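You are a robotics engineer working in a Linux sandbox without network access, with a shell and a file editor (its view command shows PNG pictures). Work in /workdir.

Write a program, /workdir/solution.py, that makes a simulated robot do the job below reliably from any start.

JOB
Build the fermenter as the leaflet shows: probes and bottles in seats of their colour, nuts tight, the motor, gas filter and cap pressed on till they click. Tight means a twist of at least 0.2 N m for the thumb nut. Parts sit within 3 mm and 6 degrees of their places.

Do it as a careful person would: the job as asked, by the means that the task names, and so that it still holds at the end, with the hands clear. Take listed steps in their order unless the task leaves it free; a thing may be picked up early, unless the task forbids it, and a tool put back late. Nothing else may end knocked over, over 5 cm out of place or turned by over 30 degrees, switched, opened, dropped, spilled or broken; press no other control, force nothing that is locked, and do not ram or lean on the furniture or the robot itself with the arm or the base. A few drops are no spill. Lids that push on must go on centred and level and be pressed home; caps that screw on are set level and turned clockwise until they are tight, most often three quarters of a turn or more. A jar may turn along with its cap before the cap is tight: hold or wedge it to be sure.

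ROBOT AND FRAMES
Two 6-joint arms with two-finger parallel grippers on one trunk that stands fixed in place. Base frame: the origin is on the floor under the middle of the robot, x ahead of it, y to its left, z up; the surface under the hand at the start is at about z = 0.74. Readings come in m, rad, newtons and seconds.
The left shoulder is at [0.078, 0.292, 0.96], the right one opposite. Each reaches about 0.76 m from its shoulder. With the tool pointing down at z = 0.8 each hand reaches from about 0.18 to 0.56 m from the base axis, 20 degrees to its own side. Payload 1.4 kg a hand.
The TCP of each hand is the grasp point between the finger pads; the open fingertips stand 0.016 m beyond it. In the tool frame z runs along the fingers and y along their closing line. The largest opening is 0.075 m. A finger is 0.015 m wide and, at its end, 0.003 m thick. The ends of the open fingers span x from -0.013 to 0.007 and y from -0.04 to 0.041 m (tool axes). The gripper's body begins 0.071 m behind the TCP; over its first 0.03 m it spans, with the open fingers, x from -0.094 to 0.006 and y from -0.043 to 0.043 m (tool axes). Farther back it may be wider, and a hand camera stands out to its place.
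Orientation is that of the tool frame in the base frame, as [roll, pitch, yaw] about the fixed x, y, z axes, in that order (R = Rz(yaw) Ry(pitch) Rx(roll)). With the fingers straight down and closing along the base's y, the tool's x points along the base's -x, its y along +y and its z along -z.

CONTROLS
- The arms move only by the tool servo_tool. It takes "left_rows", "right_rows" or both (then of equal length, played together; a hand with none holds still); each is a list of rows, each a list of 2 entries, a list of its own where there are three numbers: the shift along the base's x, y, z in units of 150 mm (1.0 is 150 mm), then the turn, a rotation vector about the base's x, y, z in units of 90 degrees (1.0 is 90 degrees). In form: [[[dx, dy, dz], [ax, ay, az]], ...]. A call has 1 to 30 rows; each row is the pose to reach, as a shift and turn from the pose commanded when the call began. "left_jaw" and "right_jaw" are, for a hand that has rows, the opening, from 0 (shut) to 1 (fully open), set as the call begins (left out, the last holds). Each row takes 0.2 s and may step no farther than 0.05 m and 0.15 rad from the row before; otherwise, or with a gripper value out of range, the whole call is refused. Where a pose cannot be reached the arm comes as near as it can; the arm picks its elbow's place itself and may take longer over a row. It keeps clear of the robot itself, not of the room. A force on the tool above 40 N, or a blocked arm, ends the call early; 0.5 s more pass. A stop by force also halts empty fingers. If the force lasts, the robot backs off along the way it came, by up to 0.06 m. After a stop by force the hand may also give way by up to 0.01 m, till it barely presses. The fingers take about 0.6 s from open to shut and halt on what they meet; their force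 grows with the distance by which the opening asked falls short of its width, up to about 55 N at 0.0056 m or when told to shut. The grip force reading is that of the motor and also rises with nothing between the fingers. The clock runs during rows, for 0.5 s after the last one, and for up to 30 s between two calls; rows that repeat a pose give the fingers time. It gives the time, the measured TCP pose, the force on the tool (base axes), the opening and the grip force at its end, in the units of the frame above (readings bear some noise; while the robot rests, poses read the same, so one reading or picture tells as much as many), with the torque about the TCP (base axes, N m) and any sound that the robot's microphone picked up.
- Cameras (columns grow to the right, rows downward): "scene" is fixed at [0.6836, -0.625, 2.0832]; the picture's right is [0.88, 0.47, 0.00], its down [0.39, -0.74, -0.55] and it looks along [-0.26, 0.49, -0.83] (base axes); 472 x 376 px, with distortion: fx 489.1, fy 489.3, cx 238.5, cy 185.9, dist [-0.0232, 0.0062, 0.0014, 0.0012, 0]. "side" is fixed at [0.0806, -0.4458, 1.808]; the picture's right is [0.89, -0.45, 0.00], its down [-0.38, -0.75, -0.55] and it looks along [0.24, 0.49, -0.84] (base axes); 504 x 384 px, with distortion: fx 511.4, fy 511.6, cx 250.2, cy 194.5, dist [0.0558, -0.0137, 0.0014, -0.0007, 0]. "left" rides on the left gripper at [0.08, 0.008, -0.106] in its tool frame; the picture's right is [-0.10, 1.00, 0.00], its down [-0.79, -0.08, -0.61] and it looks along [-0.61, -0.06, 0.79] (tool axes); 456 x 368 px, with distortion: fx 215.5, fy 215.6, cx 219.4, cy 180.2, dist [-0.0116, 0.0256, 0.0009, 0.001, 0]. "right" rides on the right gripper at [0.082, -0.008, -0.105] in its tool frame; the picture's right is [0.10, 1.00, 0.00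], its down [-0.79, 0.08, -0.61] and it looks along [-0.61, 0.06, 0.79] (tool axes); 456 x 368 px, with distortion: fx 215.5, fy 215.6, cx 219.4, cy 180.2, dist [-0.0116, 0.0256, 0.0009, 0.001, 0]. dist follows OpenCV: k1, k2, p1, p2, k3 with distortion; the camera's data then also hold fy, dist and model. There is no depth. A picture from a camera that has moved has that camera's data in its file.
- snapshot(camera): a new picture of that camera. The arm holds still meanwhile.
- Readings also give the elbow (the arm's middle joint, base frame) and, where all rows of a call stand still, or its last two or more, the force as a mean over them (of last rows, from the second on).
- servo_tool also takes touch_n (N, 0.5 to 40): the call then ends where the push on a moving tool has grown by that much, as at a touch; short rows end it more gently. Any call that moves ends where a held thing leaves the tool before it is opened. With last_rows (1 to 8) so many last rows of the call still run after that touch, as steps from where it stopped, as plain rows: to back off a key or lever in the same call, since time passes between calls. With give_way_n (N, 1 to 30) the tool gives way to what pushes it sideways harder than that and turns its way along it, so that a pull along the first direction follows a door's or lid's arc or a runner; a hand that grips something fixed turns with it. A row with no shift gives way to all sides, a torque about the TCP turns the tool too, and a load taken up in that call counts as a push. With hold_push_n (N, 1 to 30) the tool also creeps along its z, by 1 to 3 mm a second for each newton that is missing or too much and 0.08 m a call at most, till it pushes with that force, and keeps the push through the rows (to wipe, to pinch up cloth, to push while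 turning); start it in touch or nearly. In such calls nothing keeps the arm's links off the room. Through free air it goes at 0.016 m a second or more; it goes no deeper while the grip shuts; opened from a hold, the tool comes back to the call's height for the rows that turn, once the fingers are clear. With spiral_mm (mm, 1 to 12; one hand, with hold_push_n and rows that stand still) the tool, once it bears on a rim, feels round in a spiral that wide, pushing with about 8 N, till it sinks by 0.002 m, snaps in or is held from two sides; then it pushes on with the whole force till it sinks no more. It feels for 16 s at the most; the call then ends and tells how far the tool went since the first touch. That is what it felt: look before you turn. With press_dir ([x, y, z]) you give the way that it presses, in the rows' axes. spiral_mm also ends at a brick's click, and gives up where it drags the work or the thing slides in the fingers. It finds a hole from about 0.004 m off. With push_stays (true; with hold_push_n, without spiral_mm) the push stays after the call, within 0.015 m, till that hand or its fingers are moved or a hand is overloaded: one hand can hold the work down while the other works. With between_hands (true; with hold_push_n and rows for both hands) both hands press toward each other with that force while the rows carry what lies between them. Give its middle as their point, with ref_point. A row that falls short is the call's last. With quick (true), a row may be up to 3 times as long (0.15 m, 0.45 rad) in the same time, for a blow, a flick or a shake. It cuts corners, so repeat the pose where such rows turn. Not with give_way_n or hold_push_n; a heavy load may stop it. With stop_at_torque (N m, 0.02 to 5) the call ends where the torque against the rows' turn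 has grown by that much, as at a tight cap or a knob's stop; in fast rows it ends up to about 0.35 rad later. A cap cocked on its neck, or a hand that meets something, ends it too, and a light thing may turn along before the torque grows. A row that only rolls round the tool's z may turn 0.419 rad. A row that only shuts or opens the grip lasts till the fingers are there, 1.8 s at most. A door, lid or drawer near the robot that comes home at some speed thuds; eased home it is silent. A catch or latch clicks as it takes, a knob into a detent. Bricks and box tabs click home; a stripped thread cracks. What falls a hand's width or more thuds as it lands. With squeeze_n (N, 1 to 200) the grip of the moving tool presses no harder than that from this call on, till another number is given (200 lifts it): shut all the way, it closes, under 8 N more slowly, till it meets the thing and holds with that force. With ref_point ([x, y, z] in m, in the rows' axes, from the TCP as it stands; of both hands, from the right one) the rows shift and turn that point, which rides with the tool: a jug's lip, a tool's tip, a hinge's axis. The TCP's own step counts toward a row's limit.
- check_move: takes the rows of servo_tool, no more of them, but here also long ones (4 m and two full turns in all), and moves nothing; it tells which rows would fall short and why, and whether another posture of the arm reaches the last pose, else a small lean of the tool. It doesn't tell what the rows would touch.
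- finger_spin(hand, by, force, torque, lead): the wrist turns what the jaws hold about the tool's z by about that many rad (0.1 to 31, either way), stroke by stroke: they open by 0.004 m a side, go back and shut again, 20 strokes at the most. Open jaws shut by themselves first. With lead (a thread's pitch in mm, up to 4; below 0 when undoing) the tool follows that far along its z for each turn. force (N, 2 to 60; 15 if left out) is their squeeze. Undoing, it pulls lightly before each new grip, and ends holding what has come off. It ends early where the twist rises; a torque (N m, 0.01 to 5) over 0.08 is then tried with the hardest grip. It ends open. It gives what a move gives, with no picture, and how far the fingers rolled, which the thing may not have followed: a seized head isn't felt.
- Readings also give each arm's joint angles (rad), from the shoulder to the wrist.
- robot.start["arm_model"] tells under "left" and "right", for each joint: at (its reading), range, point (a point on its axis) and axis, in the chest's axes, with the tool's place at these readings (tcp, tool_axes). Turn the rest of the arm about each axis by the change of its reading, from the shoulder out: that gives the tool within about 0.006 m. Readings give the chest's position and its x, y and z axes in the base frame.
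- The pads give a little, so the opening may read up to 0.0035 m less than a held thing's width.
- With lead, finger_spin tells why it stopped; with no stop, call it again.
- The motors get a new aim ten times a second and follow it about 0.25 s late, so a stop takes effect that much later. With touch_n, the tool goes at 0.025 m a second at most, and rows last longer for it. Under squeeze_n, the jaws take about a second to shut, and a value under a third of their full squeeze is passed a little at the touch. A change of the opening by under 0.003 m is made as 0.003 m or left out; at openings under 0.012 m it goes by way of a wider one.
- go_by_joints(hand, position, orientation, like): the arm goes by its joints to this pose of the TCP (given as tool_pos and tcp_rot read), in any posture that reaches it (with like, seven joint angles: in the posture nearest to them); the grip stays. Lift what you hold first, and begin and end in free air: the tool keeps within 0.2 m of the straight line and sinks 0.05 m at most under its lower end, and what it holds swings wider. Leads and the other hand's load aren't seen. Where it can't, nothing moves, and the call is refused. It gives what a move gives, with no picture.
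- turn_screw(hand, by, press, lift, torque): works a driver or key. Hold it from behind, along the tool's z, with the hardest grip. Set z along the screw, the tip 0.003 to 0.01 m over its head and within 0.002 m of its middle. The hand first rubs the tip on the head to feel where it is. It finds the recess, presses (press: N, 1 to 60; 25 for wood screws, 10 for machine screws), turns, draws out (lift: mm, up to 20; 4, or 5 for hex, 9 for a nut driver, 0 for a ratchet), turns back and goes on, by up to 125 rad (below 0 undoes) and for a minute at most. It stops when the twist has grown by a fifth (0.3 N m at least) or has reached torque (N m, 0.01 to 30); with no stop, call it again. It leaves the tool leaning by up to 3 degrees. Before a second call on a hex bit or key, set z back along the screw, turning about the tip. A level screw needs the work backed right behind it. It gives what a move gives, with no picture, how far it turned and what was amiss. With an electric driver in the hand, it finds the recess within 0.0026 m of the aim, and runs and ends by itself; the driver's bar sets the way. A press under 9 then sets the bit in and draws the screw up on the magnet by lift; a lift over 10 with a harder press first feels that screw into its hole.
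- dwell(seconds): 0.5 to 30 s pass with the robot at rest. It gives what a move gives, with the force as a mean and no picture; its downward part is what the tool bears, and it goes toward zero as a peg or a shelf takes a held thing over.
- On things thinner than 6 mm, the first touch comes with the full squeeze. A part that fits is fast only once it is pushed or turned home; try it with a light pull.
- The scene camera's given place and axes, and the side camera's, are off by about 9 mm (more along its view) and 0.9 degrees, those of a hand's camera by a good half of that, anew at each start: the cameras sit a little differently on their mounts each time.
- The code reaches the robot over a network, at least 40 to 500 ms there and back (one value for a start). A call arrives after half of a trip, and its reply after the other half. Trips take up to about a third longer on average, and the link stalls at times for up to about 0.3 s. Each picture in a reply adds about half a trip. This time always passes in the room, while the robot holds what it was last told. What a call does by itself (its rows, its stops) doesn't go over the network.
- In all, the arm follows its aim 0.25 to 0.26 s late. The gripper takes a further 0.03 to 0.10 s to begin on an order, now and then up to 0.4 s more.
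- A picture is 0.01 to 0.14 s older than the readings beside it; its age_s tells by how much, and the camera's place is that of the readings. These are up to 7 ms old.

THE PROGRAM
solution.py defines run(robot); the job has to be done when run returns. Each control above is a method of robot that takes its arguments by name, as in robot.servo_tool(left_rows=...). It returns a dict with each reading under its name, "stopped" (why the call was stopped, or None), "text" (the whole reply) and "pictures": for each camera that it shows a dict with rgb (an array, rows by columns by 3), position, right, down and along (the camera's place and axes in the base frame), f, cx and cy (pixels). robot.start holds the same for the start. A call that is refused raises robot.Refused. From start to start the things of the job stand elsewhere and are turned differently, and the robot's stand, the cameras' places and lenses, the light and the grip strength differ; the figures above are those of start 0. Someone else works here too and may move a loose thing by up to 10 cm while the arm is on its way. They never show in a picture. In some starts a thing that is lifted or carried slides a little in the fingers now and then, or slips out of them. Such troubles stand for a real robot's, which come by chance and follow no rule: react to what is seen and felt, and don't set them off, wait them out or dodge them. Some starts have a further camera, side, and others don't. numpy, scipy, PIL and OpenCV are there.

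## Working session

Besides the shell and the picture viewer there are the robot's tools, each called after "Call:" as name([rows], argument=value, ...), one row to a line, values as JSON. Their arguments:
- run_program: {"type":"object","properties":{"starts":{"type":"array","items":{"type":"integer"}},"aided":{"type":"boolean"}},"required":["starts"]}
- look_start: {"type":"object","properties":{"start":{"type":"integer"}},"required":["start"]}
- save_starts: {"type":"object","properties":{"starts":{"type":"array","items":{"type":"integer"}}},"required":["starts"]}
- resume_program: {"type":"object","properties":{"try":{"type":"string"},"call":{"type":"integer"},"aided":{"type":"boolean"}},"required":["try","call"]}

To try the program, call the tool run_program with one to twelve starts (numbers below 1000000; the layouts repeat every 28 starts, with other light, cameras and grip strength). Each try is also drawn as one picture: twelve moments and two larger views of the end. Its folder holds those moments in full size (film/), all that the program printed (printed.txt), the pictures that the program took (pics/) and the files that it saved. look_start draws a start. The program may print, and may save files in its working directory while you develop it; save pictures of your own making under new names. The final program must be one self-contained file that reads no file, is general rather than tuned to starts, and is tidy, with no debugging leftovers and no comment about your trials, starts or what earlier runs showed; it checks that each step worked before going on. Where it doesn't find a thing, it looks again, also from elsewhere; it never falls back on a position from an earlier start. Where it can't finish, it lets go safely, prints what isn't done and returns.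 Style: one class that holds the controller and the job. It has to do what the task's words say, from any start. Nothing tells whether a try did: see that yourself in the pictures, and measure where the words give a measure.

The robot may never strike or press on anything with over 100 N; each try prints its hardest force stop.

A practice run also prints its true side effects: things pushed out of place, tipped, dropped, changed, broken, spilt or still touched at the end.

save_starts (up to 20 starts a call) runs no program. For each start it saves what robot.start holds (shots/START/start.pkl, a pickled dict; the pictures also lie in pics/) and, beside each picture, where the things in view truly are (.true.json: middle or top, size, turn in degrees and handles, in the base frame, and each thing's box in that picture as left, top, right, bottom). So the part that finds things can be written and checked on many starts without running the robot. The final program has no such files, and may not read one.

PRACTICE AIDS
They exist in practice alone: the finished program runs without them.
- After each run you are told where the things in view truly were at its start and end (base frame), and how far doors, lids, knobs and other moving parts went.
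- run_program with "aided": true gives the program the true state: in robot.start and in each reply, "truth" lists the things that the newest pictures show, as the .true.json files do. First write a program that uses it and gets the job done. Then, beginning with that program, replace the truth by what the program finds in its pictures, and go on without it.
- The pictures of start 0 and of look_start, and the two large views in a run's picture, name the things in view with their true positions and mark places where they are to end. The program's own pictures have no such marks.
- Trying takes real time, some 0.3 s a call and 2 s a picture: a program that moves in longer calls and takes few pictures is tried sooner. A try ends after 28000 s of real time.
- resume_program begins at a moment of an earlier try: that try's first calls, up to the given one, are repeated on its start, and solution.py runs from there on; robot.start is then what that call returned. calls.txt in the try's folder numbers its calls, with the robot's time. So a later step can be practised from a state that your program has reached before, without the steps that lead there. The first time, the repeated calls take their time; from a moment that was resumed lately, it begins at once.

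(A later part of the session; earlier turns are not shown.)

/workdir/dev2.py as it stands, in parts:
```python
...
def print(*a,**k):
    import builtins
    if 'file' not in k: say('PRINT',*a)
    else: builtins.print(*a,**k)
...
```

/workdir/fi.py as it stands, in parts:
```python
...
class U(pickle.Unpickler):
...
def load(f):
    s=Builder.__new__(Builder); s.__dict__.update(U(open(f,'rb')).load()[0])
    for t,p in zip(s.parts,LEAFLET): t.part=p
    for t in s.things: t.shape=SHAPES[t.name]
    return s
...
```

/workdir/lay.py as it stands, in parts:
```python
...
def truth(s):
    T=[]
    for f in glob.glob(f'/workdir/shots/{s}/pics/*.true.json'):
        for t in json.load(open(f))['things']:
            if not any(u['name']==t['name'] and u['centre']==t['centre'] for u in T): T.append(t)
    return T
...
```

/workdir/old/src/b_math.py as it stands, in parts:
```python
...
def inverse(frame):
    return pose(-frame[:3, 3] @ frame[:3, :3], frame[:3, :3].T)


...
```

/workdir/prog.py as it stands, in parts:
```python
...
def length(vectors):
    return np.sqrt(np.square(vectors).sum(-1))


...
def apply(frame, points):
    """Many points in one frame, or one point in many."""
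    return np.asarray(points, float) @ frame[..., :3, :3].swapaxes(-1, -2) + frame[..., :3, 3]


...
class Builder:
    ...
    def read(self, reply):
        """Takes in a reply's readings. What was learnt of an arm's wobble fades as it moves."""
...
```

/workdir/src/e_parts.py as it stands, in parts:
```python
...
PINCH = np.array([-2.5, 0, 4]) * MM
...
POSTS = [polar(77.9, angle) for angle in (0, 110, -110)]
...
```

View /workdir/v/a.png

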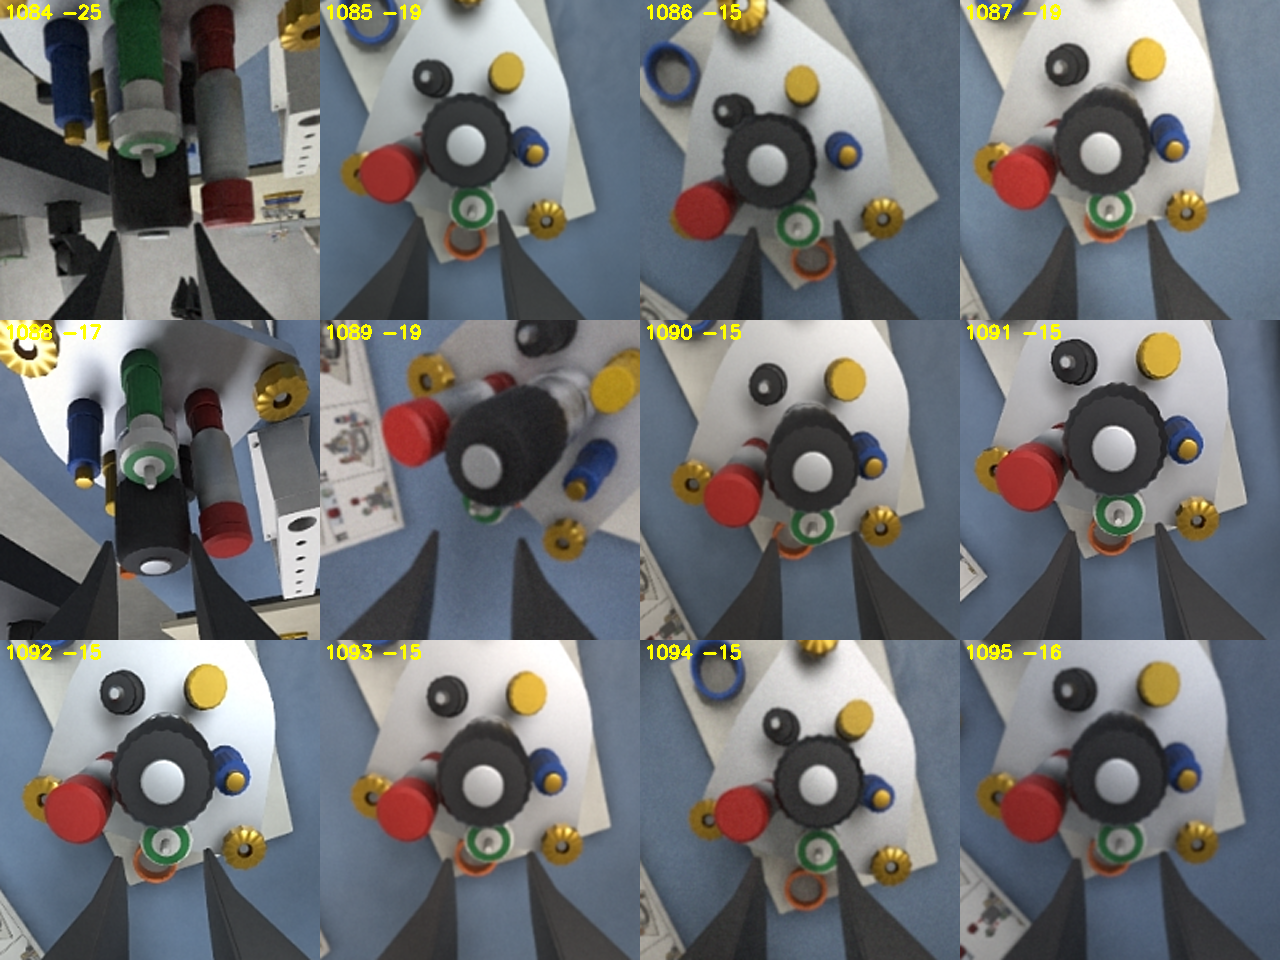

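```bash
cd /workdir && cat > cg4.py <<'E'
import glob,pickle,sys,re,numpy as np,os
from fi import *
from lay import truth
def looks(d):
    with open(d+'/looks.pkl','rb') as f:
        while True:
            try: yield U(f).load()
            except EOFError: return
for d in sorted(sum([glob.glob(f'runs/{r}_start*') for r in sys.argv[1:]],[])):
    if not os.path.exists(d+'/log.txt'): continue
    log=open(d+'/log.txt').read(); sp=[int(x) for x in re.findall(r'p(\d+) \d+s c\d+\]\s+jaws \(0.075,\)',log)]; ops=re.findall(r'jaws \(0.075,\) op (\S+)',log)
    if len(sp)<2: continue
    st={int(b):int(a) for a,b in re.findall(r'p(\d+) \d+s c\d+\] ==== STEP (\d+)',log)}
    s=int(d.split('start')[-1]); B=np.array([t for t in truth(s%28) if 'yellow' in t['name']][0]['centre'][:2])+(-.1,.248)
    out=[];last=None
    for L in looks(d):
        if L['n']<sp[-2] or not L['truth']: continue
        T={t['name']:np.array(t['centre'][:2]) for t in L['truth']}
        if 'baffle cage' not in T or 'culture vessel' not in T: continue
        v=np.round((T['culture vessel']-B)*1e3).astype(int); c=np.round((T['baffle cage']-B)*1e3).astype(int); F={n:f for n,f,k in L['things']}
        I=inverse(F['base'])
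        if L['n'] in sp[-2:]:
            out.append(f"\n   pre v{v} c{c} estv{(I@F['vessel'])[:2,3]*1e3} estc{(I@F['cage'])[:2,3]*1e3} hand{apply(I@L['tool'],PINCH)[:2]*1e3} y{(I@L['tool'])[:2,1]}")
        elif L['n']==sp[-1]+1 or (L['n']>sp[-1] and (tuple(v),tuple(c))!=last):
            out.append(f"{chr(10)+'   ' if L['n']==sp[-1]+1 else ''}s{max([k for k in st if st[k]<L['n']])}:v{v}c{c}")
        last=(tuple(v),tuple(c))
    if out: print(d[5:],ops,*out[:9])
E
python cg4.py 03[5-9] 042 043 | cut -c1-200 | head -90
```

```text
035_start1009 ['67.8', '69.9'] 
   pre v[ 0 -1] c[ 1 -3] estv[ 0.3 -0.8] estc[-0.3 -1.6] hand[ 0.9 -1. ] y[-0.9  0.5] 
   pre v[ 0 -1] c[ 0 -2] estv[ 0.3 -0.8] estc[-0.4 -1.6] hand[ 1. -1.] y[0.5 0.9] 
   s2:v[ 0 -1]c[ 0 -2] s2:v[0 0]c[ 0 -2]
035_start1012 ['69.7', '71.3'] 
   pre v[-1  1] c[-1  3] estv[-0.6  0.5] estc[-0.8  3. ] hand[-0.2  0.9] y[-0.5  0.9] 
   pre v[-1  1] c[1 1] estv[-0.7  0.4] estc[-0.8  3.1] hand[-0.4  0.2] y[0.9 0.5] 
   s2:v[-1  1]c[0 0] s6:v[0 1]c[0 0] s6:v[-1  1]c[0 0]
035_start1014 ['71.0', '70.4'] 
   pre v[-1  0] c[0 0] estv[-0.4 -0.2] estc[-0.   0.4] hand[ 0.1 -0.5] y[-0.7  0.7] 
   pre v[-1  0] c[0 1] estv[-0.5 -0.1] estc[-0.1  0.4] hand[-0.3  0.3] y[0.7 0.7] 
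   s2:v[-1  0]c[0 0] s2:v[-1  0]c[0 1]
037_start1012 ['72.2', '70.6'] 
   pre v[0 1] c[0 0] estv[-0.5  0.7] estc[-0.   1.3] hand[-0.2  1. ] y[0.5 0.9] 
   pre v[0 1] c[0 0] estv[-0.5  0.7] estc[0.3 1.2] hand[-0.   1.1] y[ 0.9 -0.5] 
   s2:v[0 1]c[-1  0] s3:v[-1  0]c[-1  0] s6:v[-1  1]c[-1  0] s6:v[-1  0]c[-1  0]
038_start1020 ['67.9', '68.7'] 
   pre v[1 1] c[0 2] estv[0.4 0.4] estc[ 0.4 -0.7] hand[-0.2  0.3] y[-0.9  0.5] 
   pre v[0 1] c[0 2] estv[0.4 0.5] estc[ 0.4 -0.6] hand[-0.2  0.7] y[0.5 0.9]
038_start1022 ['69.1', '69.7'] 
   pre v[0 0] c[ 0 -1] estv[-0.  -0.5] estc[ 0.4 -1.1] hand[ 0.5 -1.7] y[-0.9  0.5] 
   pre v[0 0] c[0 0] estv[ 0.1 -0.3] estc[-1.5  0.3] hand[0.2 0.1] y[0.5 0.9]
039_start1023 ['70.3', '70.0'] 
   pre v[ 0 -1] c[ 2 -1] estv[ 0.1 -1.2] estc[ 1.9 -0.9] hand[-0.1 -1. ] y[-0.5  0.9] 
   pre v[ 0 -1] c[2 0] estv[ 0.1 -1.1] estc[ 1.9 -0.8] hand[ 1.5 -2.1] y[0.9 0.5] 
   s2:v[ 0 -1]c[ 1 -1] s6:v[ 0 -1]c[ 2 -1] s6:v[ 0 -1]c[ 1 -1] s6:v[ 0 -1]c[0 0] s7:v[ 0 -1]c[0 1] s9:v[ 0 -1]c[-1  1]
039_start1025 ['72.0', '71.3'] 
   pre v[ 0 -1] c[ 0 -2] estv[-0.1 -1.3] estc[-1.  -1.3] hand[ 0.4 -1.9] y[-0.5  0.9] 
   pre v[ 0 -1] c[ 0 -1] estv[-0.1 -1.2] estc[ 0.5 -1. ] hand[ 0.9 -1.8] y[0.9 0.5] 
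   s2:v[ 0 -1]c[ 0 -1]
039_start1026 ['69.6', '68.9'] 
   pre v[-1  0] c[-2  2] estv[-1.3 -0.3] estc[-1.8  2.1] hand[-2.3  0.7] y[-0.5  0.9] 
   pre v[-1  0] c[0 0] estv[-1.4 -0.3] estc[-1.8  2.2] hand[-1.9  1.2] y[0.9 0.5] 
   s2:v[-1  0]c[-1  0] s3:v[-1  0]c[-1 -1] s6:v[-1  0]c[-1  0]
039_start1027 ['68.4', '69.9'] 
   pre v[0 0] c[-2  0] estv[-0.  -0.2] estc[-0.1 -0.8] hand[0.3 0.7] y[-0.9 -0.5] 
   pre v[0 0] c[-2  1] estv[-0.1 -0.1] estc[-0.2 -0.7] hand[ 0.2 -0.3] y[-0.5  0.9] 
   s2:v[0 0]c[-1  0]
039_start1028 ['67.3', '69.4'] 
   pre v[ 0 -1] c[ 0 -2] estv[ 0.3 -0.9] estc[-0.5 -1.5] hand[ 1. -1.] y[-0.9  0.5] 
   pre v[ 0 -1] c[ 0 -2] estv[ 0.3 -1. ] estc[-0.6 -1.2] hand[ 0.  -0.1] y[0.5 0.9] 
   s2:v[ 0 -1]c[ 0 -1] s3:v[ 0 -1]c[ 0 -2] s6:v[ 1 -1]c[ 1 -1] s6:v[ 0 -1]c[ 0 -1]
039_start1029 ['69.9', '70.5'] 
   pre v[1 1] c[ 0 -2] estv[0.5 0.4] estc[ 1.  -1.4] hand[ 1.3 -0.2] y[-0.5  0.9] 
   pre v[1 1] c[-1 -1] estv[0.4 0.6] estc[ 1.  -1.3] hand[ 0.8 -0.1] y[0.9 0.5] 
   s2:v[1 1]c[ 1 -1] s4:v[1 0]c[ 0 -1] s6:v[0 0]c[ 0 -1]
039_start1030 ['71.8', '69.5'] 
   pre v[ 0 -1] c[ 1 -2] estv[-0.1 -0.9] estc[ 1.4 -1.2] hand[-0.6 -0.1] y[-0.7  0.7] 
   pre v[ 0 -1] c[ 0 -1] estv[ 0.  -0.8] estc[ 1.5 -1.1] hand[ 0.2 -0.1] y[0.7 0.7] 
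   s2:v[ 0 -1]c[ 0 -2]
039_start1031 ['69.5', '69.8'] 
   pre v[-1  1] c[-2  3] estv[-1.   0.8] estc[-3.7  3.4] hand[-1.3  0.6] y[0.5 0.9] 
   pre v[-1  1] c[-2  1] estv[-1.   0.7] estc[-3.7  3.4] hand[-1.1  0.8] y[ 0.9 -0.5] 
   s2:v[-1  1]c[-2  1] s6:v[-1  1]c[-2  2]
039_start1032 ['67.5', '67.0'] 
   pre v[0 1] c[-1 -1] estv[-0.1  0.3] estc[-0.6 -0.6] hand[0.8 0.4] y[-0.9  0.5] 
   pre v[0 1] c[-1 -1] estv[-0.1  0.4] estc[-0.6 -0.5] hand[0.3 0.7] y[0.5 0.9] 
   s2:v[0 0]c[-1 -1] s5:v[ 0 -1]c[-1 -1] s6:v[0 0]c[-1 -1] s6:v[ 0 -1]c[-1 -1] s6:v[0 0]c[-1 -1]
039_start1033 ['70.3', '69.0'] 
   pre v[-1  0] c[-2  0] estv[-1.1 -0.3] estc[-2.2  0.3] hand[-0.2 -2.5] y[-0.7  0.7] 
   pre v[-1  0] c[-2  0] estv[-1.  -0.2] estc[-2.2  0.3] hand[-0.7 -1.3] y[0.7 0.7] 
   s2:v[-1  0]c[-1  0] s6:v[0 0]c[-1  0] s6:v[-1  0]c[-1  0] s16:v[-1  0]c[-1  1]
039_start1034 ['71.1', '69.2'] 
   pre v[0 0] c[-1  0] estv[-0.6  0.2] estc[-2.1 -0. ] hand[-1.1  0.4] y[0. 1.] 
   pre v[0 0] c[-1  0] estv[-0.5  0.1] estc[-2. -0.] hand[-0.1 -0.3] y[1. 0.] 
   s2:v[0 0]c[-1  0] s6:v[0 0]c[0 0] s6:v[0 1]c[-1  0] s6:v[0 0]c[-1  0] s6:v[0 1]c[-1  0]
039_start1035 ['67.5', '68.5'] 
   pre v[ 0 -1] c[-1  1] estv[ 0.1 -0.7] estc[-1.6  0.2] hand[0.9 0.1] y[-0.5  0.9] 
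   pre v[ 0 -1] c[0 0] estv[-0.  -0.7] estc[-1.4  0.4] hand[ 0.6 -1.7] y[0.9 0.5] 
   s2:v[ 0 -1]c[0 0] s3:v[1 0]c[1 1]
042_start1025 ['68.8', '68.8'] 
   pre v[ 0 -1] c[-1  0] estv[-0.3 -0.8] estc[-1.6 -0.2] hand[-0.7 -1. ] y[-0.7  0.7] 
   pre v[0 1] c[-1  1] estv[-0.1 -0.3] estc[-1.   1.1] hand[-0.1  0.3] y[0.7 0.7] 
   s2:v[0 1]c[-1  1]
042_start1041 ['68.1', '70.5'] 
   pre v[ 1 -1] c[0 1] estv[ 0.9 -1.2] estc[-0.1  1.5] hand[ 2.1 -2. ] y[-0.7  0.7] 
   pre v[ 1 -1] c[1 0] estv[ 0.9 -1.1] estc[0.3 1.5] hand[1.2 0.3] y[0.7 0.7] 
   s2:v[ 1 -1]c[ 1 -1]
042_start1048 ['71.8', '70.7'] 
   pre v[0 0] c[ 0 -1] estv[ 0.3 -0.6] estc[ 0.7 -1.2] hand[ 0.6 -1.1] y[-0.3  1. ] 
   pre v[0 0] c[ 1 -1] estv[ 0.3 -0.8] estc[ 0.5 -0.8] hand[ 1.2 -1. ] y[1.  0.3] 
   s2:v[0 0]c[ 1 -1]
042_start1054 ['71.2', '66.0'] 
   pre v[ 0 -1] c[ 0 -3] estv[-0.5 -0.4] estc[-1.1 -0.2] hand[-0.4 -0.3] y[0.3 1. ] 
   pre v[ 0 -1] c[ 1 -1] estv[-0.6 -0.5] estc[-1.2 -0.3] hand[ 0.2 -0.7] y[ 1.  -0.3] 
   s2:v[ 0 -1]c[ 0 -1] s2:v[-1 -1]c[ 0 -1]
042_start1059 ['71.7', '68.8'] 
   pre v[ 0 -1] c[ 1 -2] estv[ 0.3 -0.4] estc[ 0.7 -1.7] hand[ 1.5 -3.1] y[-0.9  0.5] 
   pre v[ 0 -1] c[ 0 -1] estv[ 0.4 -0.4] estc[ 0.8 -1.6] hand[ 0.6 -0.3] y[0.5 0.9] 
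   s2:v[ 0 -1]c[ 0 -1] s2:v[0 0]c[0 0] s3:v[ 0 -1]c[0 0]Traceback (most recent call last):
  File "/workdir/cg4.py", line 25, in <module>
    out.append(f"{chr(10)+'   ' if L['n']==sp[-1]+1 else ''}s{max([k for k in st if st[k]<L['n']])}:v{v}c{c}")
                                                              ~~~^^^^^^^^^^^^^^^^^^^^^^^^^^^^^^^^^
ValueError: max() iterable argument is empty
```

```bash
cd /workdir && cp solution.py old/solution_run047.py && printf 'def run(robot):\n    pass\n' > solution.py
```

```text
(no output)
```

Call:
resume_program(try="047_start1089", call=145, aided=true)

```text
start 1089: the program ran to its end; ended at 321 s after 0 calls; force stops 0; side effects: ferm head is still touched; picture: runs/048_start1089/film.png
truly, at the start (base frame, m): culture vessel middle [0.482, 0.286, 0.792], turned -22.0 degrees; baffle cage middle [0.534, 0.495, 0.784], turned 90.0 degrees; sealing ring middle [0.268, 0.277, 0.748], turned -89.0 degrees; fermenter head middle [0.293, 0.442, 0.755], turned -176.0 degrees; stirrer middle [0.405, -0.22, 0.812], turned -100.0 degrees; blue acidity probe middle [0.481, -0.288, 0.83], turned -90.0 degrees; yellow temperature probe middle [0.481, -0.198, 0.83], turned -90.0 degrees; black sampling tube middle [0.481, -0.378, 0.823], turned -90.0 degrees; green gas tube middle [0.481, -0.243, 0.827], turned -90.0 degrees; red condenser middle [0.481, -0.333, 0.886], turned -90.0 degrees; acid bottle middle [0.582, -0.31, 0.778], turned -30.0 degrees; alkali bottle middle [0.574, -0.418, 0.778], turned -11.0 degrees; inoculum vial middle [0.304, -0.314, 0.772], turned 94.0 degrees; thumb nut middle [0.252, 0.018, 0.749], turned 0.0 degrees; thumb nut middle [0.381, -0.279, 0.749], turned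 -4.0 degrees; thumb nut middle [0.327, -0.254, 0.749], turned 120.0 degrees
truly, at the end (base frame, m): culture vessel middle [0.381, 0.05, 0.807], turned -82.0 degrees; baffle cage middle [0.381, 0.05, 0.804], turned 31.0 degrees; sealing ring middle [0.381, 0.05, 0.856], turned -104.0 degrees; fermenter head middle [0.393, 0.046, 0.917], turned -90.0 degrees; stirrer middle [0.405, -0.22, 0.812], turned -100.0 degrees; blue acidity probe middle [0.481, -0.288, 0.83], turned -90.0 degrees; yellow temperature probe middle [0.481, -0.198, 0.83], turned -90.0 degrees; black sampling tube middle [0.481, -0.378, 0.823], turned -90.0 degrees; green gas tube middle [0.481, -0.243, 0.827], turned -90.0 degrees; red condenser middle [0.481, -0.333, 0.886], turned -90.0 degrees; acid bottle middle [0.582, -0.31, 0.778], turned -30.0 degrees; alkali bottle middle [0.574, -0.418, 0.778], turned -11.0 degrees; inoculum vial middle [0.304, -0.314, 0.772], turned 94.0 degrees; thumb nut middle [0.252, 0.018, 0.749], turned 0.0 degrees; thumb nut middle [0.381, -0.279, 0.749], turned -4.0 degrees; thumb nut middle [0.327, -0.254, 0.749], turned 120.0 degrees
```

```bash
cd /workdir && cp old/solution_run047.py solution.py && cmp solution.py runs/047_start1089/solution.py
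```

```text
(no output)
```

```bash
cd /workdir && printf 'def run(robot):\n    pass\n' > solution.py; python - <<'E'
import glob,json,numpy as np
d='runs/047_start1089'
calls=[int(l.split()[0]) for l in open(d+'/calls.txt') if 'snapshot' in l]
fs=sorted(glob.glob(d+'/pics/*.json'),key=lambda f:int(f.split('/')[-1].split('_')[0])); fs=[f for f in fs if '/000_' not in f]
out=[]
for n,f in zip(calls,fs):
    c=json.load(open(f)); p=np.array(c['position'])+.133*np.array(c['along'])
    if 140<n<680: out.append(f"{n}{f.split('_')[-1][0]}:{(p[0]-.381)*1e3:.0f},{(p[1]-.05)*1e3:.0f},{p[2]*1e3:.0f}")
print(' '.join(out))
E
```

```text
143l:-91,403,801 145l:3,1,938 149l:5,3,926 154l:5,1,930 164l:2,3,934 169r:-59,-311,793 176r:-58,-309,788 178r:76,-6,925 182r:79,-9,915 190r:78,-8,939 194l:78,-1,935 229l:81,0,924 234r:-3,-333,789 239r:-3,-330,784 241r:-27,61,914 245r:-23,64,917 258r:-23,65,935 263l:-24,78,932 290l:-18,79,927 293l:-121,-28,799 297l:-122,-29,795 299l:-22,-69,933 302l:-21,-71,920 310l:-21,-69,942 313l:-20,-71,935 340l:-18,-69,925 344l:80,3,925 365l:83,0,929 368l:-25,76,927 381l:-21,77,928 385l:-22,-68,926 397l:-22,-69,923 400l:79,-1,923 405l:80,3,921 407l:-23,77,927 414l:-25,76,927 417l:-23,-68,926 429l:-20,-71,930 433r:21,-275,912 437r:22,-275,892 439r:2,-9,1029 443r:6,-7,1030 452r:3,-8,932 461r:4,-6,959 464r:99,-256,926 470r:98,-252,987 472r:-23,-33,1011 475r:-22,-32,1011 487r:-23,-32,953 490r:96,-297,929 504r:102,-294,1001 507r:15,23,1032 512r:17,26,1022 526r:17,28,959 529r:98,-429,923 534r:100,-427,998 536r:14,-46,1024 540r:17,-44,1020 552r:14,-44,954 556r:101,-336,936 562r:102,-338,1004 564r:-25,9,1026 568r:-23,11,1024 580r:-24,12,964 584r:-150,-374,833 589r:-150,-376,813 592r:3,-11,980 596r:4,-10,976 607r:2,-11,1010 610r:99,-381,964 612r:100,-381,947 617r:100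,-381,975 619r:39,-19,1001 625r:42,-17,996 637r:40,-17,997 641r:-72,-485,788 646r:-70,-488,785 648r:39,-6,1002 652r:40,-10,987 662r:41,-8,1010 666r:249,-242,804 668r:258,-239,789 672r:272,-235,796 673r:272,-235,796 675r:12,23,964 679r:14,25,958
```

Call:
resume_program(try="047_start1089", call=440, aided=true)

```text
start 1089: the program ran to its end; ended at 980 s after 0 calls; force stops 0; side effects: ferm stirrer is still touched; picture: runs/049_start1089/film.png
truly, at the start (base frame, m): culture vessel middle [0.482, 0.286, 0.792], turned -22.0 degrees; baffle cage middle [0.534, 0.495, 0.784], turned 90.0 degrees; sealing ring middle [0.268, 0.277, 0.748], turned -89.0 degrees; fermenter head middle [0.293, 0.442, 0.755], turned -176.0 degrees; stirrer middle [0.405, -0.22, 0.812], turned -100.0 degrees; blue acidity probe middle [0.481, -0.288, 0.83], turned -90.0 degrees; yellow temperature probe middle [0.481, -0.198, 0.83], turned -90.0 degrees; black sampling tube middle [0.481, -0.378, 0.823], turned -90.0 degrees; green gas tube middle [0.481, -0.243, 0.827], turned -90.0 degrees; red condenser middle [0.481, -0.333, 0.886], turned -90.0 degrees; acid bottle middle [0.582, -0.31, 0.778], turned -30.0 degrees; alkali bottle middle [0.574, -0.418, 0.778], turned -11.0 degrees; inoculum vial middle [0.304, -0.314, 0.772], turned 94.0 degrees; thumb nut middle [0.252, 0.018, 0.749], turned 0.0 degrees; thumb nut middle [0.381, -0.279, 0.749], turned -4.0 degrees; thumb nut middle [0.327, -0.254, 0.749], turned 120.0 degrees
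truly, at the end (base frame, m): culture vessel middle [0.381, 0.049, 0.807], turned -83.0 degrees; sealing ring middle [0.381, 0.05, 0.856], turned -104.0 degrees; fermenter head middle [0.395, 0.05, 0.879], turned -90.0 degrees; stirrer middle [0.381, 0.051, 0.972], turned -69.0 degrees; blue acidity probe middle [0.481, -0.288, 0.83], turned -90.0 degrees; yellow temperature probe middle [0.481, -0.198, 0.83], turned -90.0 degrees; black sampling tube middle [0.481, -0.378, 0.823], turned -90.0 degrees; green gas tube middle [0.481, -0.243, 0.827], turned -90.0 degrees; red condenser middle [0.481, -0.333, 0.886], turned -90.0 degrees; acid bottle middle [0.582, -0.31, 0.778], turned -30.0 degrees; alkali bottle middle [0.574, -0.418, 0.778], turned -11.0 degrees; inoculum vial middle [0.304, -0.314, 0.772], turned 94.0 degrees; thumb nut middle [0.354, -0.023, 0.883], turned 2.0 degrees; thumb nut middle [0.354, 0.123, 0.883], turned 8.0 degrees; thumb nut middle [0.459, 0.05, 0.883], turned 14.0 degrees; stirrer motor middle [0.232, -0.324, 0.768], turned -62.0 degrees
```

```bash
cd /workdir && cp old/solution_run047.py solution.py
```

```text
(no output)
```

```bash
cd /workdir; cat > nc.py <<'E'
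import glob,pickle,sys,re,numpy as np,os
from fi import *
from lay import truth
def looks(d):
    with open(d+'/looks.pkl','rb') as f:
        while True:
            try: yield U(f).load()
            except EOFError: return
for d in sorted(sum([glob.glob(f'runs/{r}*') for r in sys.argv[1:]],[])):
    log=open(d+'/log.txt').read()
    st={int(b):int(a) for a,b in re.findall(r'p(\d+) \d+s c\d+\] ==== STEP (\d+)',log)}; tm={int(a):int(b) for a,b in re.findall(r'p(\d+) (\d+)s c\d+\] look',log)}
    if 8 not in st: continue
    s=int(d.split('start')[-1]); B=np.array([t for t in truth(s%28) if 'yellow' in t['name']][0]['centre'][:2])+(-.1,.248)
    Y=[[],[],[]]
    for L in looks(d):
        if L['n']<st[7] or not L['truth']: continue
        for t in L['truth']:
            if t['name']=='thumb nut':
                k=np.argmin([length(np.array(t['centre'][:2])-B-np.array(p)/1e3) for p in POSTS]); Y[k].append((tm[L['n']]-tm[st[7]],t['yaw']))
    print(d[5:],' | '.join(' '.join(f'{t}s:{(y-q[0][1]+180)%360-180:.0f}' for t,y in q[::max(len(q)//4,1)]+q[-1:]) for q in Y))
E
python nc.py 039; grep "turned\|SCREWED\|screw " runs/039_start1023/log.txt | tail -42 | cut -c1-190
```

```text
039_start1023 0s:0 216s:0 413s:0 594s:0 771s:0 788s:0 | 0s:0 216s:0 413s:0 594s:0 771s:0 788s:0 | 0s:0 216s:0 413s:0 594s:0 771s:0 788s:0
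039_start1025 0s:0 225s:0 517s:0 766s:0 998s:0 | 0s:0 225s:0 517s:1 766s:1 998s:1 | 0s:0 225s:1 517s:1 766s:1 998s:1
039_start1026 0s:0 195s:0 356s:0 523s:0 696s:0 696s:0 | 0s:0 195s:0 356s:0 523s:0 696s:0 696s:0 | 0s:0 195s:0 356s:0 523s:0 696s:0 696s:0
039_start1027 0s:0 134s:0 280s:0 410s:0 543s:0 564s:0 | 0s:0 134s:0 280s:0 410s:0 543s:0 564s:0 | 0s:0 134s:0 280s:0 410s:0 543s:0 564s:0
039_start1028 0s:0 168s:0 344s:0 509s:0 663s:0 679s:0 | 0s:0 168s:0 344s:0 509s:0 663s:0 679s:0 | 0s:0 168s:0 344s:0 509s:0 663s:0 679s:0
039_start1029 0s:0 177s:0 352s:0 525s:0 702s:0 714s:0 | 0s:0 177s:0 352s:0 525s:0 702s:0 714s:0 | 0s:0 177s:0 352s:0 525s:0 702s:0 714s:0
039_start1030 0s:0 173s:0 341s:0 469s:0 612s:0 612s:0 | 0s:0 173s:0 341s:0 469s:0 612s:0 612s:0 | 0s:0 173s:0 341s:0 469s:0 612s:0 612s:0
039_start1031 0s:0 147s:0 302s:0 444s:0 588s:0 603s:0 | 0s:0 147s:0 302s:0 444s:0 588s:0 603s:0 | 0s:0 147s:0 302s:0 444s:0 588s:0 603s:0
039_start1032 0s:0 161s:0 338s:0 510s:0 680s:0 694s:0 | 0s:0 161s:0 338s:0 510s:0 680s:0 694s:0 | 0s:0 161s:0 338s:0 510s:0 680s:0 694s:0
039_start1033 0s:0 158s:0 327s:1 480s:2 640s:3 640s:3 | 0s:0 158s:1 327s:3 480s:5 640s:5 640s:5 | 0s:0 158s:2 327s:6 480s:9 640s:10 640s:10
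039_start1034 0s:0 176s:0 357s:0 527s:0 667s:0 688s:0 | 0s:0 176s:0 357s:0 527s:0 667s:0 688s:0 | 0s:0 176s:0 357s:0 527s:0 667s:0 688s:0
039_start1035 0s:0 160s:0 341s:0 487s:0 634s:0 634s:0 | 0s:0 160s:0 341s:0 487s:0 634s:0 634s:0 | 0s:0 160s:0 341s:0 487s:0 634s:0 634s:0
[342 p64 814s c88]  turned None [-0.4 -1.3 -1.3] q6 -0.412 [ -3.4  -2.7  10.1 -16.1  14.5  17.4] op 26.6 F [ 0.9 -0.5  0.4] M [0.08, 0.12, 0.07] 35.6
[343 p64 816s c88]  turned None [-0.5 -1.  -1.5] q6 0.022 [ -3.3   5.5 -12.1 -15.7  16.   16.7] op 26.6 F [-4.1 -2.9  0.6] M [0.2, 0.04, 0.06] 35.2
[344 p64 818s c88]  turned None [-0.5 -0.4 -1.5] q6 0.458 [ -3.2   8.  -15.5   9.1  18.2  14.4] op 26.6 F [-3.4 -3.  -0.6] M [0.24, -0.11, 0.06] 35.1
[345 p64 819s c88]  turned None [-0.7  0.1 -1.4] q6 0.894 [ -4.2  19.1 -16.8  13.2  18.5  18. ] op 26.6 F [-1.6 -1.   0.6] M [0.21, 0.04, 0.05] 36.0
[346 p64 821s c88]  turned None [-0.6  0.4 -1.6] q6 1.331 [-5.7 15.3 -9.3  9.2 15.7 23. ] op 26.6 F [-3.1 -3.3 -0.1] M [0.08, 0.1, 0.11] 35.7
[348 p64 826s c88]  turned 0 [ 0.1 -2.3  0.2] q6 -0.878 [  0.1 -23.2  17.4 -28.5   9.8  43.2] op 26.6 F [3.2 2.2 1.9] M [-0.02, 0.06, 0.3] 35.9
[349 p64 828s c88]  turned None [-0.  -2.4 -0.2] q6 -0.714 [ -5.   -8.   10.3 -23.2  10.6  57. ] op 26.6 F [ 0.8 -0.4  3.9] M [0.01, 0.16, 0.41] 35.6
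[352 p65 831s c89] SCREWED True [-0.2 -0.  -7.9] TRUE [ 78.2  -0.3 143. ] z [134. 153.] tilt 0 yaw 68.0 est [ 77.7   0.1 143. ] | head TRUE [ 13.2  -0.3 139. ] z [124. 155.] tilt 0 yaw -90.0
[352 p65 831s c89] screw 5 (3, 0.45, 40)
[357 p66 842s c89]  turned 0 [ 0.4 -1.7 -4.3] q6 -0.914 [ -0.7  16.  -22.8 -12.   11.2  24.6] op 26.9 F [-0.9 -3.9  0.2] M [-0.07, 0.2, 0.12] 35.5
[358 p66 843s c89]  turned None [ 0.1 -2.3 -4.5] q6 -0.489 [ -2.6  17.9 -25.9   1.8  16.   30.8] op 26.9 F [-2.  -5.   0.2] M [0.03, 0.06, 0.16] 35.6
[359 p66 845s c90]  turned None [-0.8 -1.7 -4.2] q6 -0.074 [ -4.4  13.8 -17.5  -0.9  20.   40.9] op 26.9 F [-2.8 -5.1 -0.4] M [0.15, 0.15, 0.28] 35.1
[360 p66 846s c90]  turned None [-0.9 -1.7 -3.4] q6 0.089 [ -5.  -34.7  10.7   1.4  20.7  47.1] op 26.9 F [2.6 2.3 0.7] M [0.24, 0.12, 0.3] 35.7
[361 p66 848s c90]  turned None [-0.8 -1.2 -3.4] q6 0.254 [ -5.6 -38.   16.8  -4.7  20.9  51.2] op 26.9 F [ 4.3  3.3 -0.5] M [0.29, 0.1, 0.35] 35.3
[362 p66 849s c90]  turned None [-1.1 -1.2 -3.3] q6 0.424 [ -8.  -30.5   5.    9.   15.   50.8] op 26.9 F [ 3.5  4.7 -0.6] M [0.1, 0.11, 0.41] 34.9
[365 p67 853s c90] SCREWED True [-0.3 -0.2 -7.4] TRUE [-26.7  72.7 143. ] z [134. 153.] tilt 0 yaw -101.0 est [-26.8  73.2 143.5] | head TRUE [ 13.2   0.7 139. ] z [124. 154.] tilt 0 yaw -90
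[365 p67 853s c90] screw 6 (3, 0.45, 40)
[369 p68 864s c91]  turned 0 [ 0.2  2.  -0.6] q6 -0.877 [ -7.3  18.2 -17.1  -3.3  15.8  19.7] op 26.2 F [-0.7 -1.6 -1. ] M [-0.1, 0.27, 0.11] 35.4
[370 p68 865s c91]  turned None [ 1.3  2.  -0.6] q6 -0.461 [ -7.1  15.3 -12.9  -4.8  16.8  28.7] op 26.2 F [-2.3 -2.5  0. ] M [0.15, 0.21, 0.21] 35.5
[371 p68 867s c91]  turned None [ 1.6  1.7 -0.4] q6 -0.296 [ -6.6  17.  -14.2  -3.2  15.6  30.2] op 26.2 F [-2.2 -2.4  0.2] M [0.08, 0.11, 0.19] 36.0
[372 p68 868s c91]  turned None [ 1.9  1.5 -0.4] q6 -0.130 [ -6.5  17.6 -14.7  -1.7  14.2  30.4] op 26.2 F [-2.  -1.5 -0.3] M [0.02, 0.14, 0.24] 35.6
[373 p68 870s c91]  turned None [ 2.1  1.  -0.3] q6 0.028 [-7.1  2.7 -4.3 12.4 11.8 38.8] op 26.2 F [-0.2 -0.9  0.3] M [0.07, 0.11, 0.19] 36.0
[374 p68 871s c91]  turned None [2.2 0.7 0.1] q6 0.197 [ -7.8 -21.4  13.5  19.1   7.9  35.1] op 26.2 F [2.2 1.1 0.1] M [0.27, 0.03, 0.28] 36.0
[375 p68 873s c91]  turned None [2.5 0.4 0.2] q6 0.357 [ -7.8 -21.5  14.1  20.3   7.2  42.1] op 26.2 F [3.2 0.7 0.5] M [0.24, 0.1, 0.31] 36.1
[376 p68 874s c91]  turned None [ 2.5 -0.   0.1] q6 0.522 [ -7.7 -21.5  14.4  20.2   5.6  45.2] op 26.2 F [2.2 2.4 0.1] M [0.01, -0.08, 0.31] 35.4
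[377 p68 876s c91]  turned None [ 2.1 -0.3 -0.1] q6 0.690 [ -8.8 -18.5  10.   24.2   3.1  46.1] op 26.2 F [4.  2.1 1. ] M [-0.08, 0.13, 0.44] 36.0
[380 p69 879s c91] SCREWED True [-0.1  0.3 -6.5] TRUE [-26.7 -73.3 143. ] z [134. 153.] tilt 0 yaw 77.0 est [-27.1 -73.1 144.4] | head TRUE [ 13.2  -0.3 139. ] z [124. 154.] tilt 0 yaw -90.0
[380 p69 879s c91] screw 4 (3, 0.18, 40)
[385 p70 891s c92]  turned 0 [ 0.8 -1.2 -2.1] q6 -1.162 [ -2.5 -32.6   9.5 -16.3  11.1  58.4] op 26.9 F [4.1 2.6 0.8] M [-0.01, 0.11, 0.5] 36.8
[388 p71 894s c92] SCREWED True [-0.1 -0.4 -7.5] TRUE [ 78.2  -0.3 143. ] z [134. 153.] tilt 0 yaw 68.0 est [ 77.8  -0.2 143.4] | head TRUE [ 13.2  -0.3 139. ] z [124. 154.] tilt 0 yaw -90.0
[388 p71 894s c92] screw 5 (3, 0.18, 40)
[392 p72 902s c93]  turned 0 [ 0.2  0.4 -2.4] q6 -1.181 [ -6.7  17.2 -18.1  -8.3  10.   32. ] op 26.9 F [-2.4 -2.7  0.1] M [-0.11, 0.15, 0.18] 34.6
[393 p72 904s c93]  turned None [-0.9  1.6 -2.2] q6 -1.015 [ -9.2  22.6 -26.3  -0.1   9.9  40.9] op 26.6 F [-2.5 -3.5  0.4] M [-0.06, 0.11, 0.33] 33.0
[394 p72 905s c93]  turned None [-0.2  1.9 -2.1] q6 -0.844 [ -9.6  17.  -15.5  -8.3  13.5  43.6] op 26.6 F [-2.1 -1.8 -0.7] M [-0.12, 0.12, 0.36] 32.1
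[395 p72 907s c93]  turned None [-0.   1.6 -2.2] q6 -0.681 [ -9.2  20.7 -21.7   4.8  15.4  52.9] op 26.6 F [-2.6 -4.4 -0.2] M [-0.01, 0.09, 0.44] 33.2
[398 p73 910s c93] SCREWED True [-0.2 -0.  -7.9] TRUE [-26.7  72.7 143. ] z [134. 153.] tilt 0 yaw -126.0 est [-26.9  73.3 143. ] | head TRUE [ 13.2  -0.3 139. ] z [124. 154.] tilt 0 yaw -90
[398 p73 910s c93] screw 6 (3, 0.18, 40)
[403 p74 919s c94]  turned 0 [-0.4  2.   0.2] q6 -1.166 [ -9.9  13.9 -11.3 -16.9  15.8  51.2] op 26.2 F [-1.2 -0.9 -0.2] M [-0.04, 0.19, 0.18] 35.7
[404 p74 921s c94]  turned None [0.  1.9 0.4] q6 -0.992 [-10.2  15.4 -12.2 -14.3  17.2  51.9] op 26.6 F [-1.6 -1.7  0. ] M [-0.04, 0.04, 0.37] 35.8
[405 p74 922s c94]  turned None [0.5 1.8 0.4] q6 -0.817 [ -8.9  19.9 -17.8  -5.7  18.1  47.7] op 26.6 F [-2.3 -1.8  0. ] M [-0.11, 0.01, 0.4] 36.1
[406 p74 924s c94]  turned None [0.6 1.7 0.3] q6 -0.660 [-10.3  17.1 -14.7  -9.6  17.4  60.7] op 26.9 F [-2.4 -2.1  0.6] M [0.02, 0.08, 0.51] 37.1
[409 p75 927s c94] SCREWED True [-0.2  0.1 -7.7] TRUE [-26.7 -73.3 143. ] z [134. 153.] tilt 0 yaw 45.0 est [-27.  -73.  143.2] | head TRUE [ 13.2  -0.3 139. ] z [124. 154.] tilt 0 yaw -90.0
```

```bash
cd /workdir && cmp solution.py runs/047_start1089/solution.py && echo same && wc -l solution.py && python -c "import ast;ast.parse(open('solution.py').read());print('ok')" && grep -n "TIGHT" solution.py && grep -n "open(\|truth\|start 0\|run 0" solution.py | head
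```

```text
same
2263 solution.py
ok
927:TIGHT_TWIST, SLIPPING_TWIST = 0.4, 0.3
2066:            tight = twists[-1] > TIGHT_TWIST or sum(twist > SLIPPING_TWIST for twist in twists[-8:]) > 5
```

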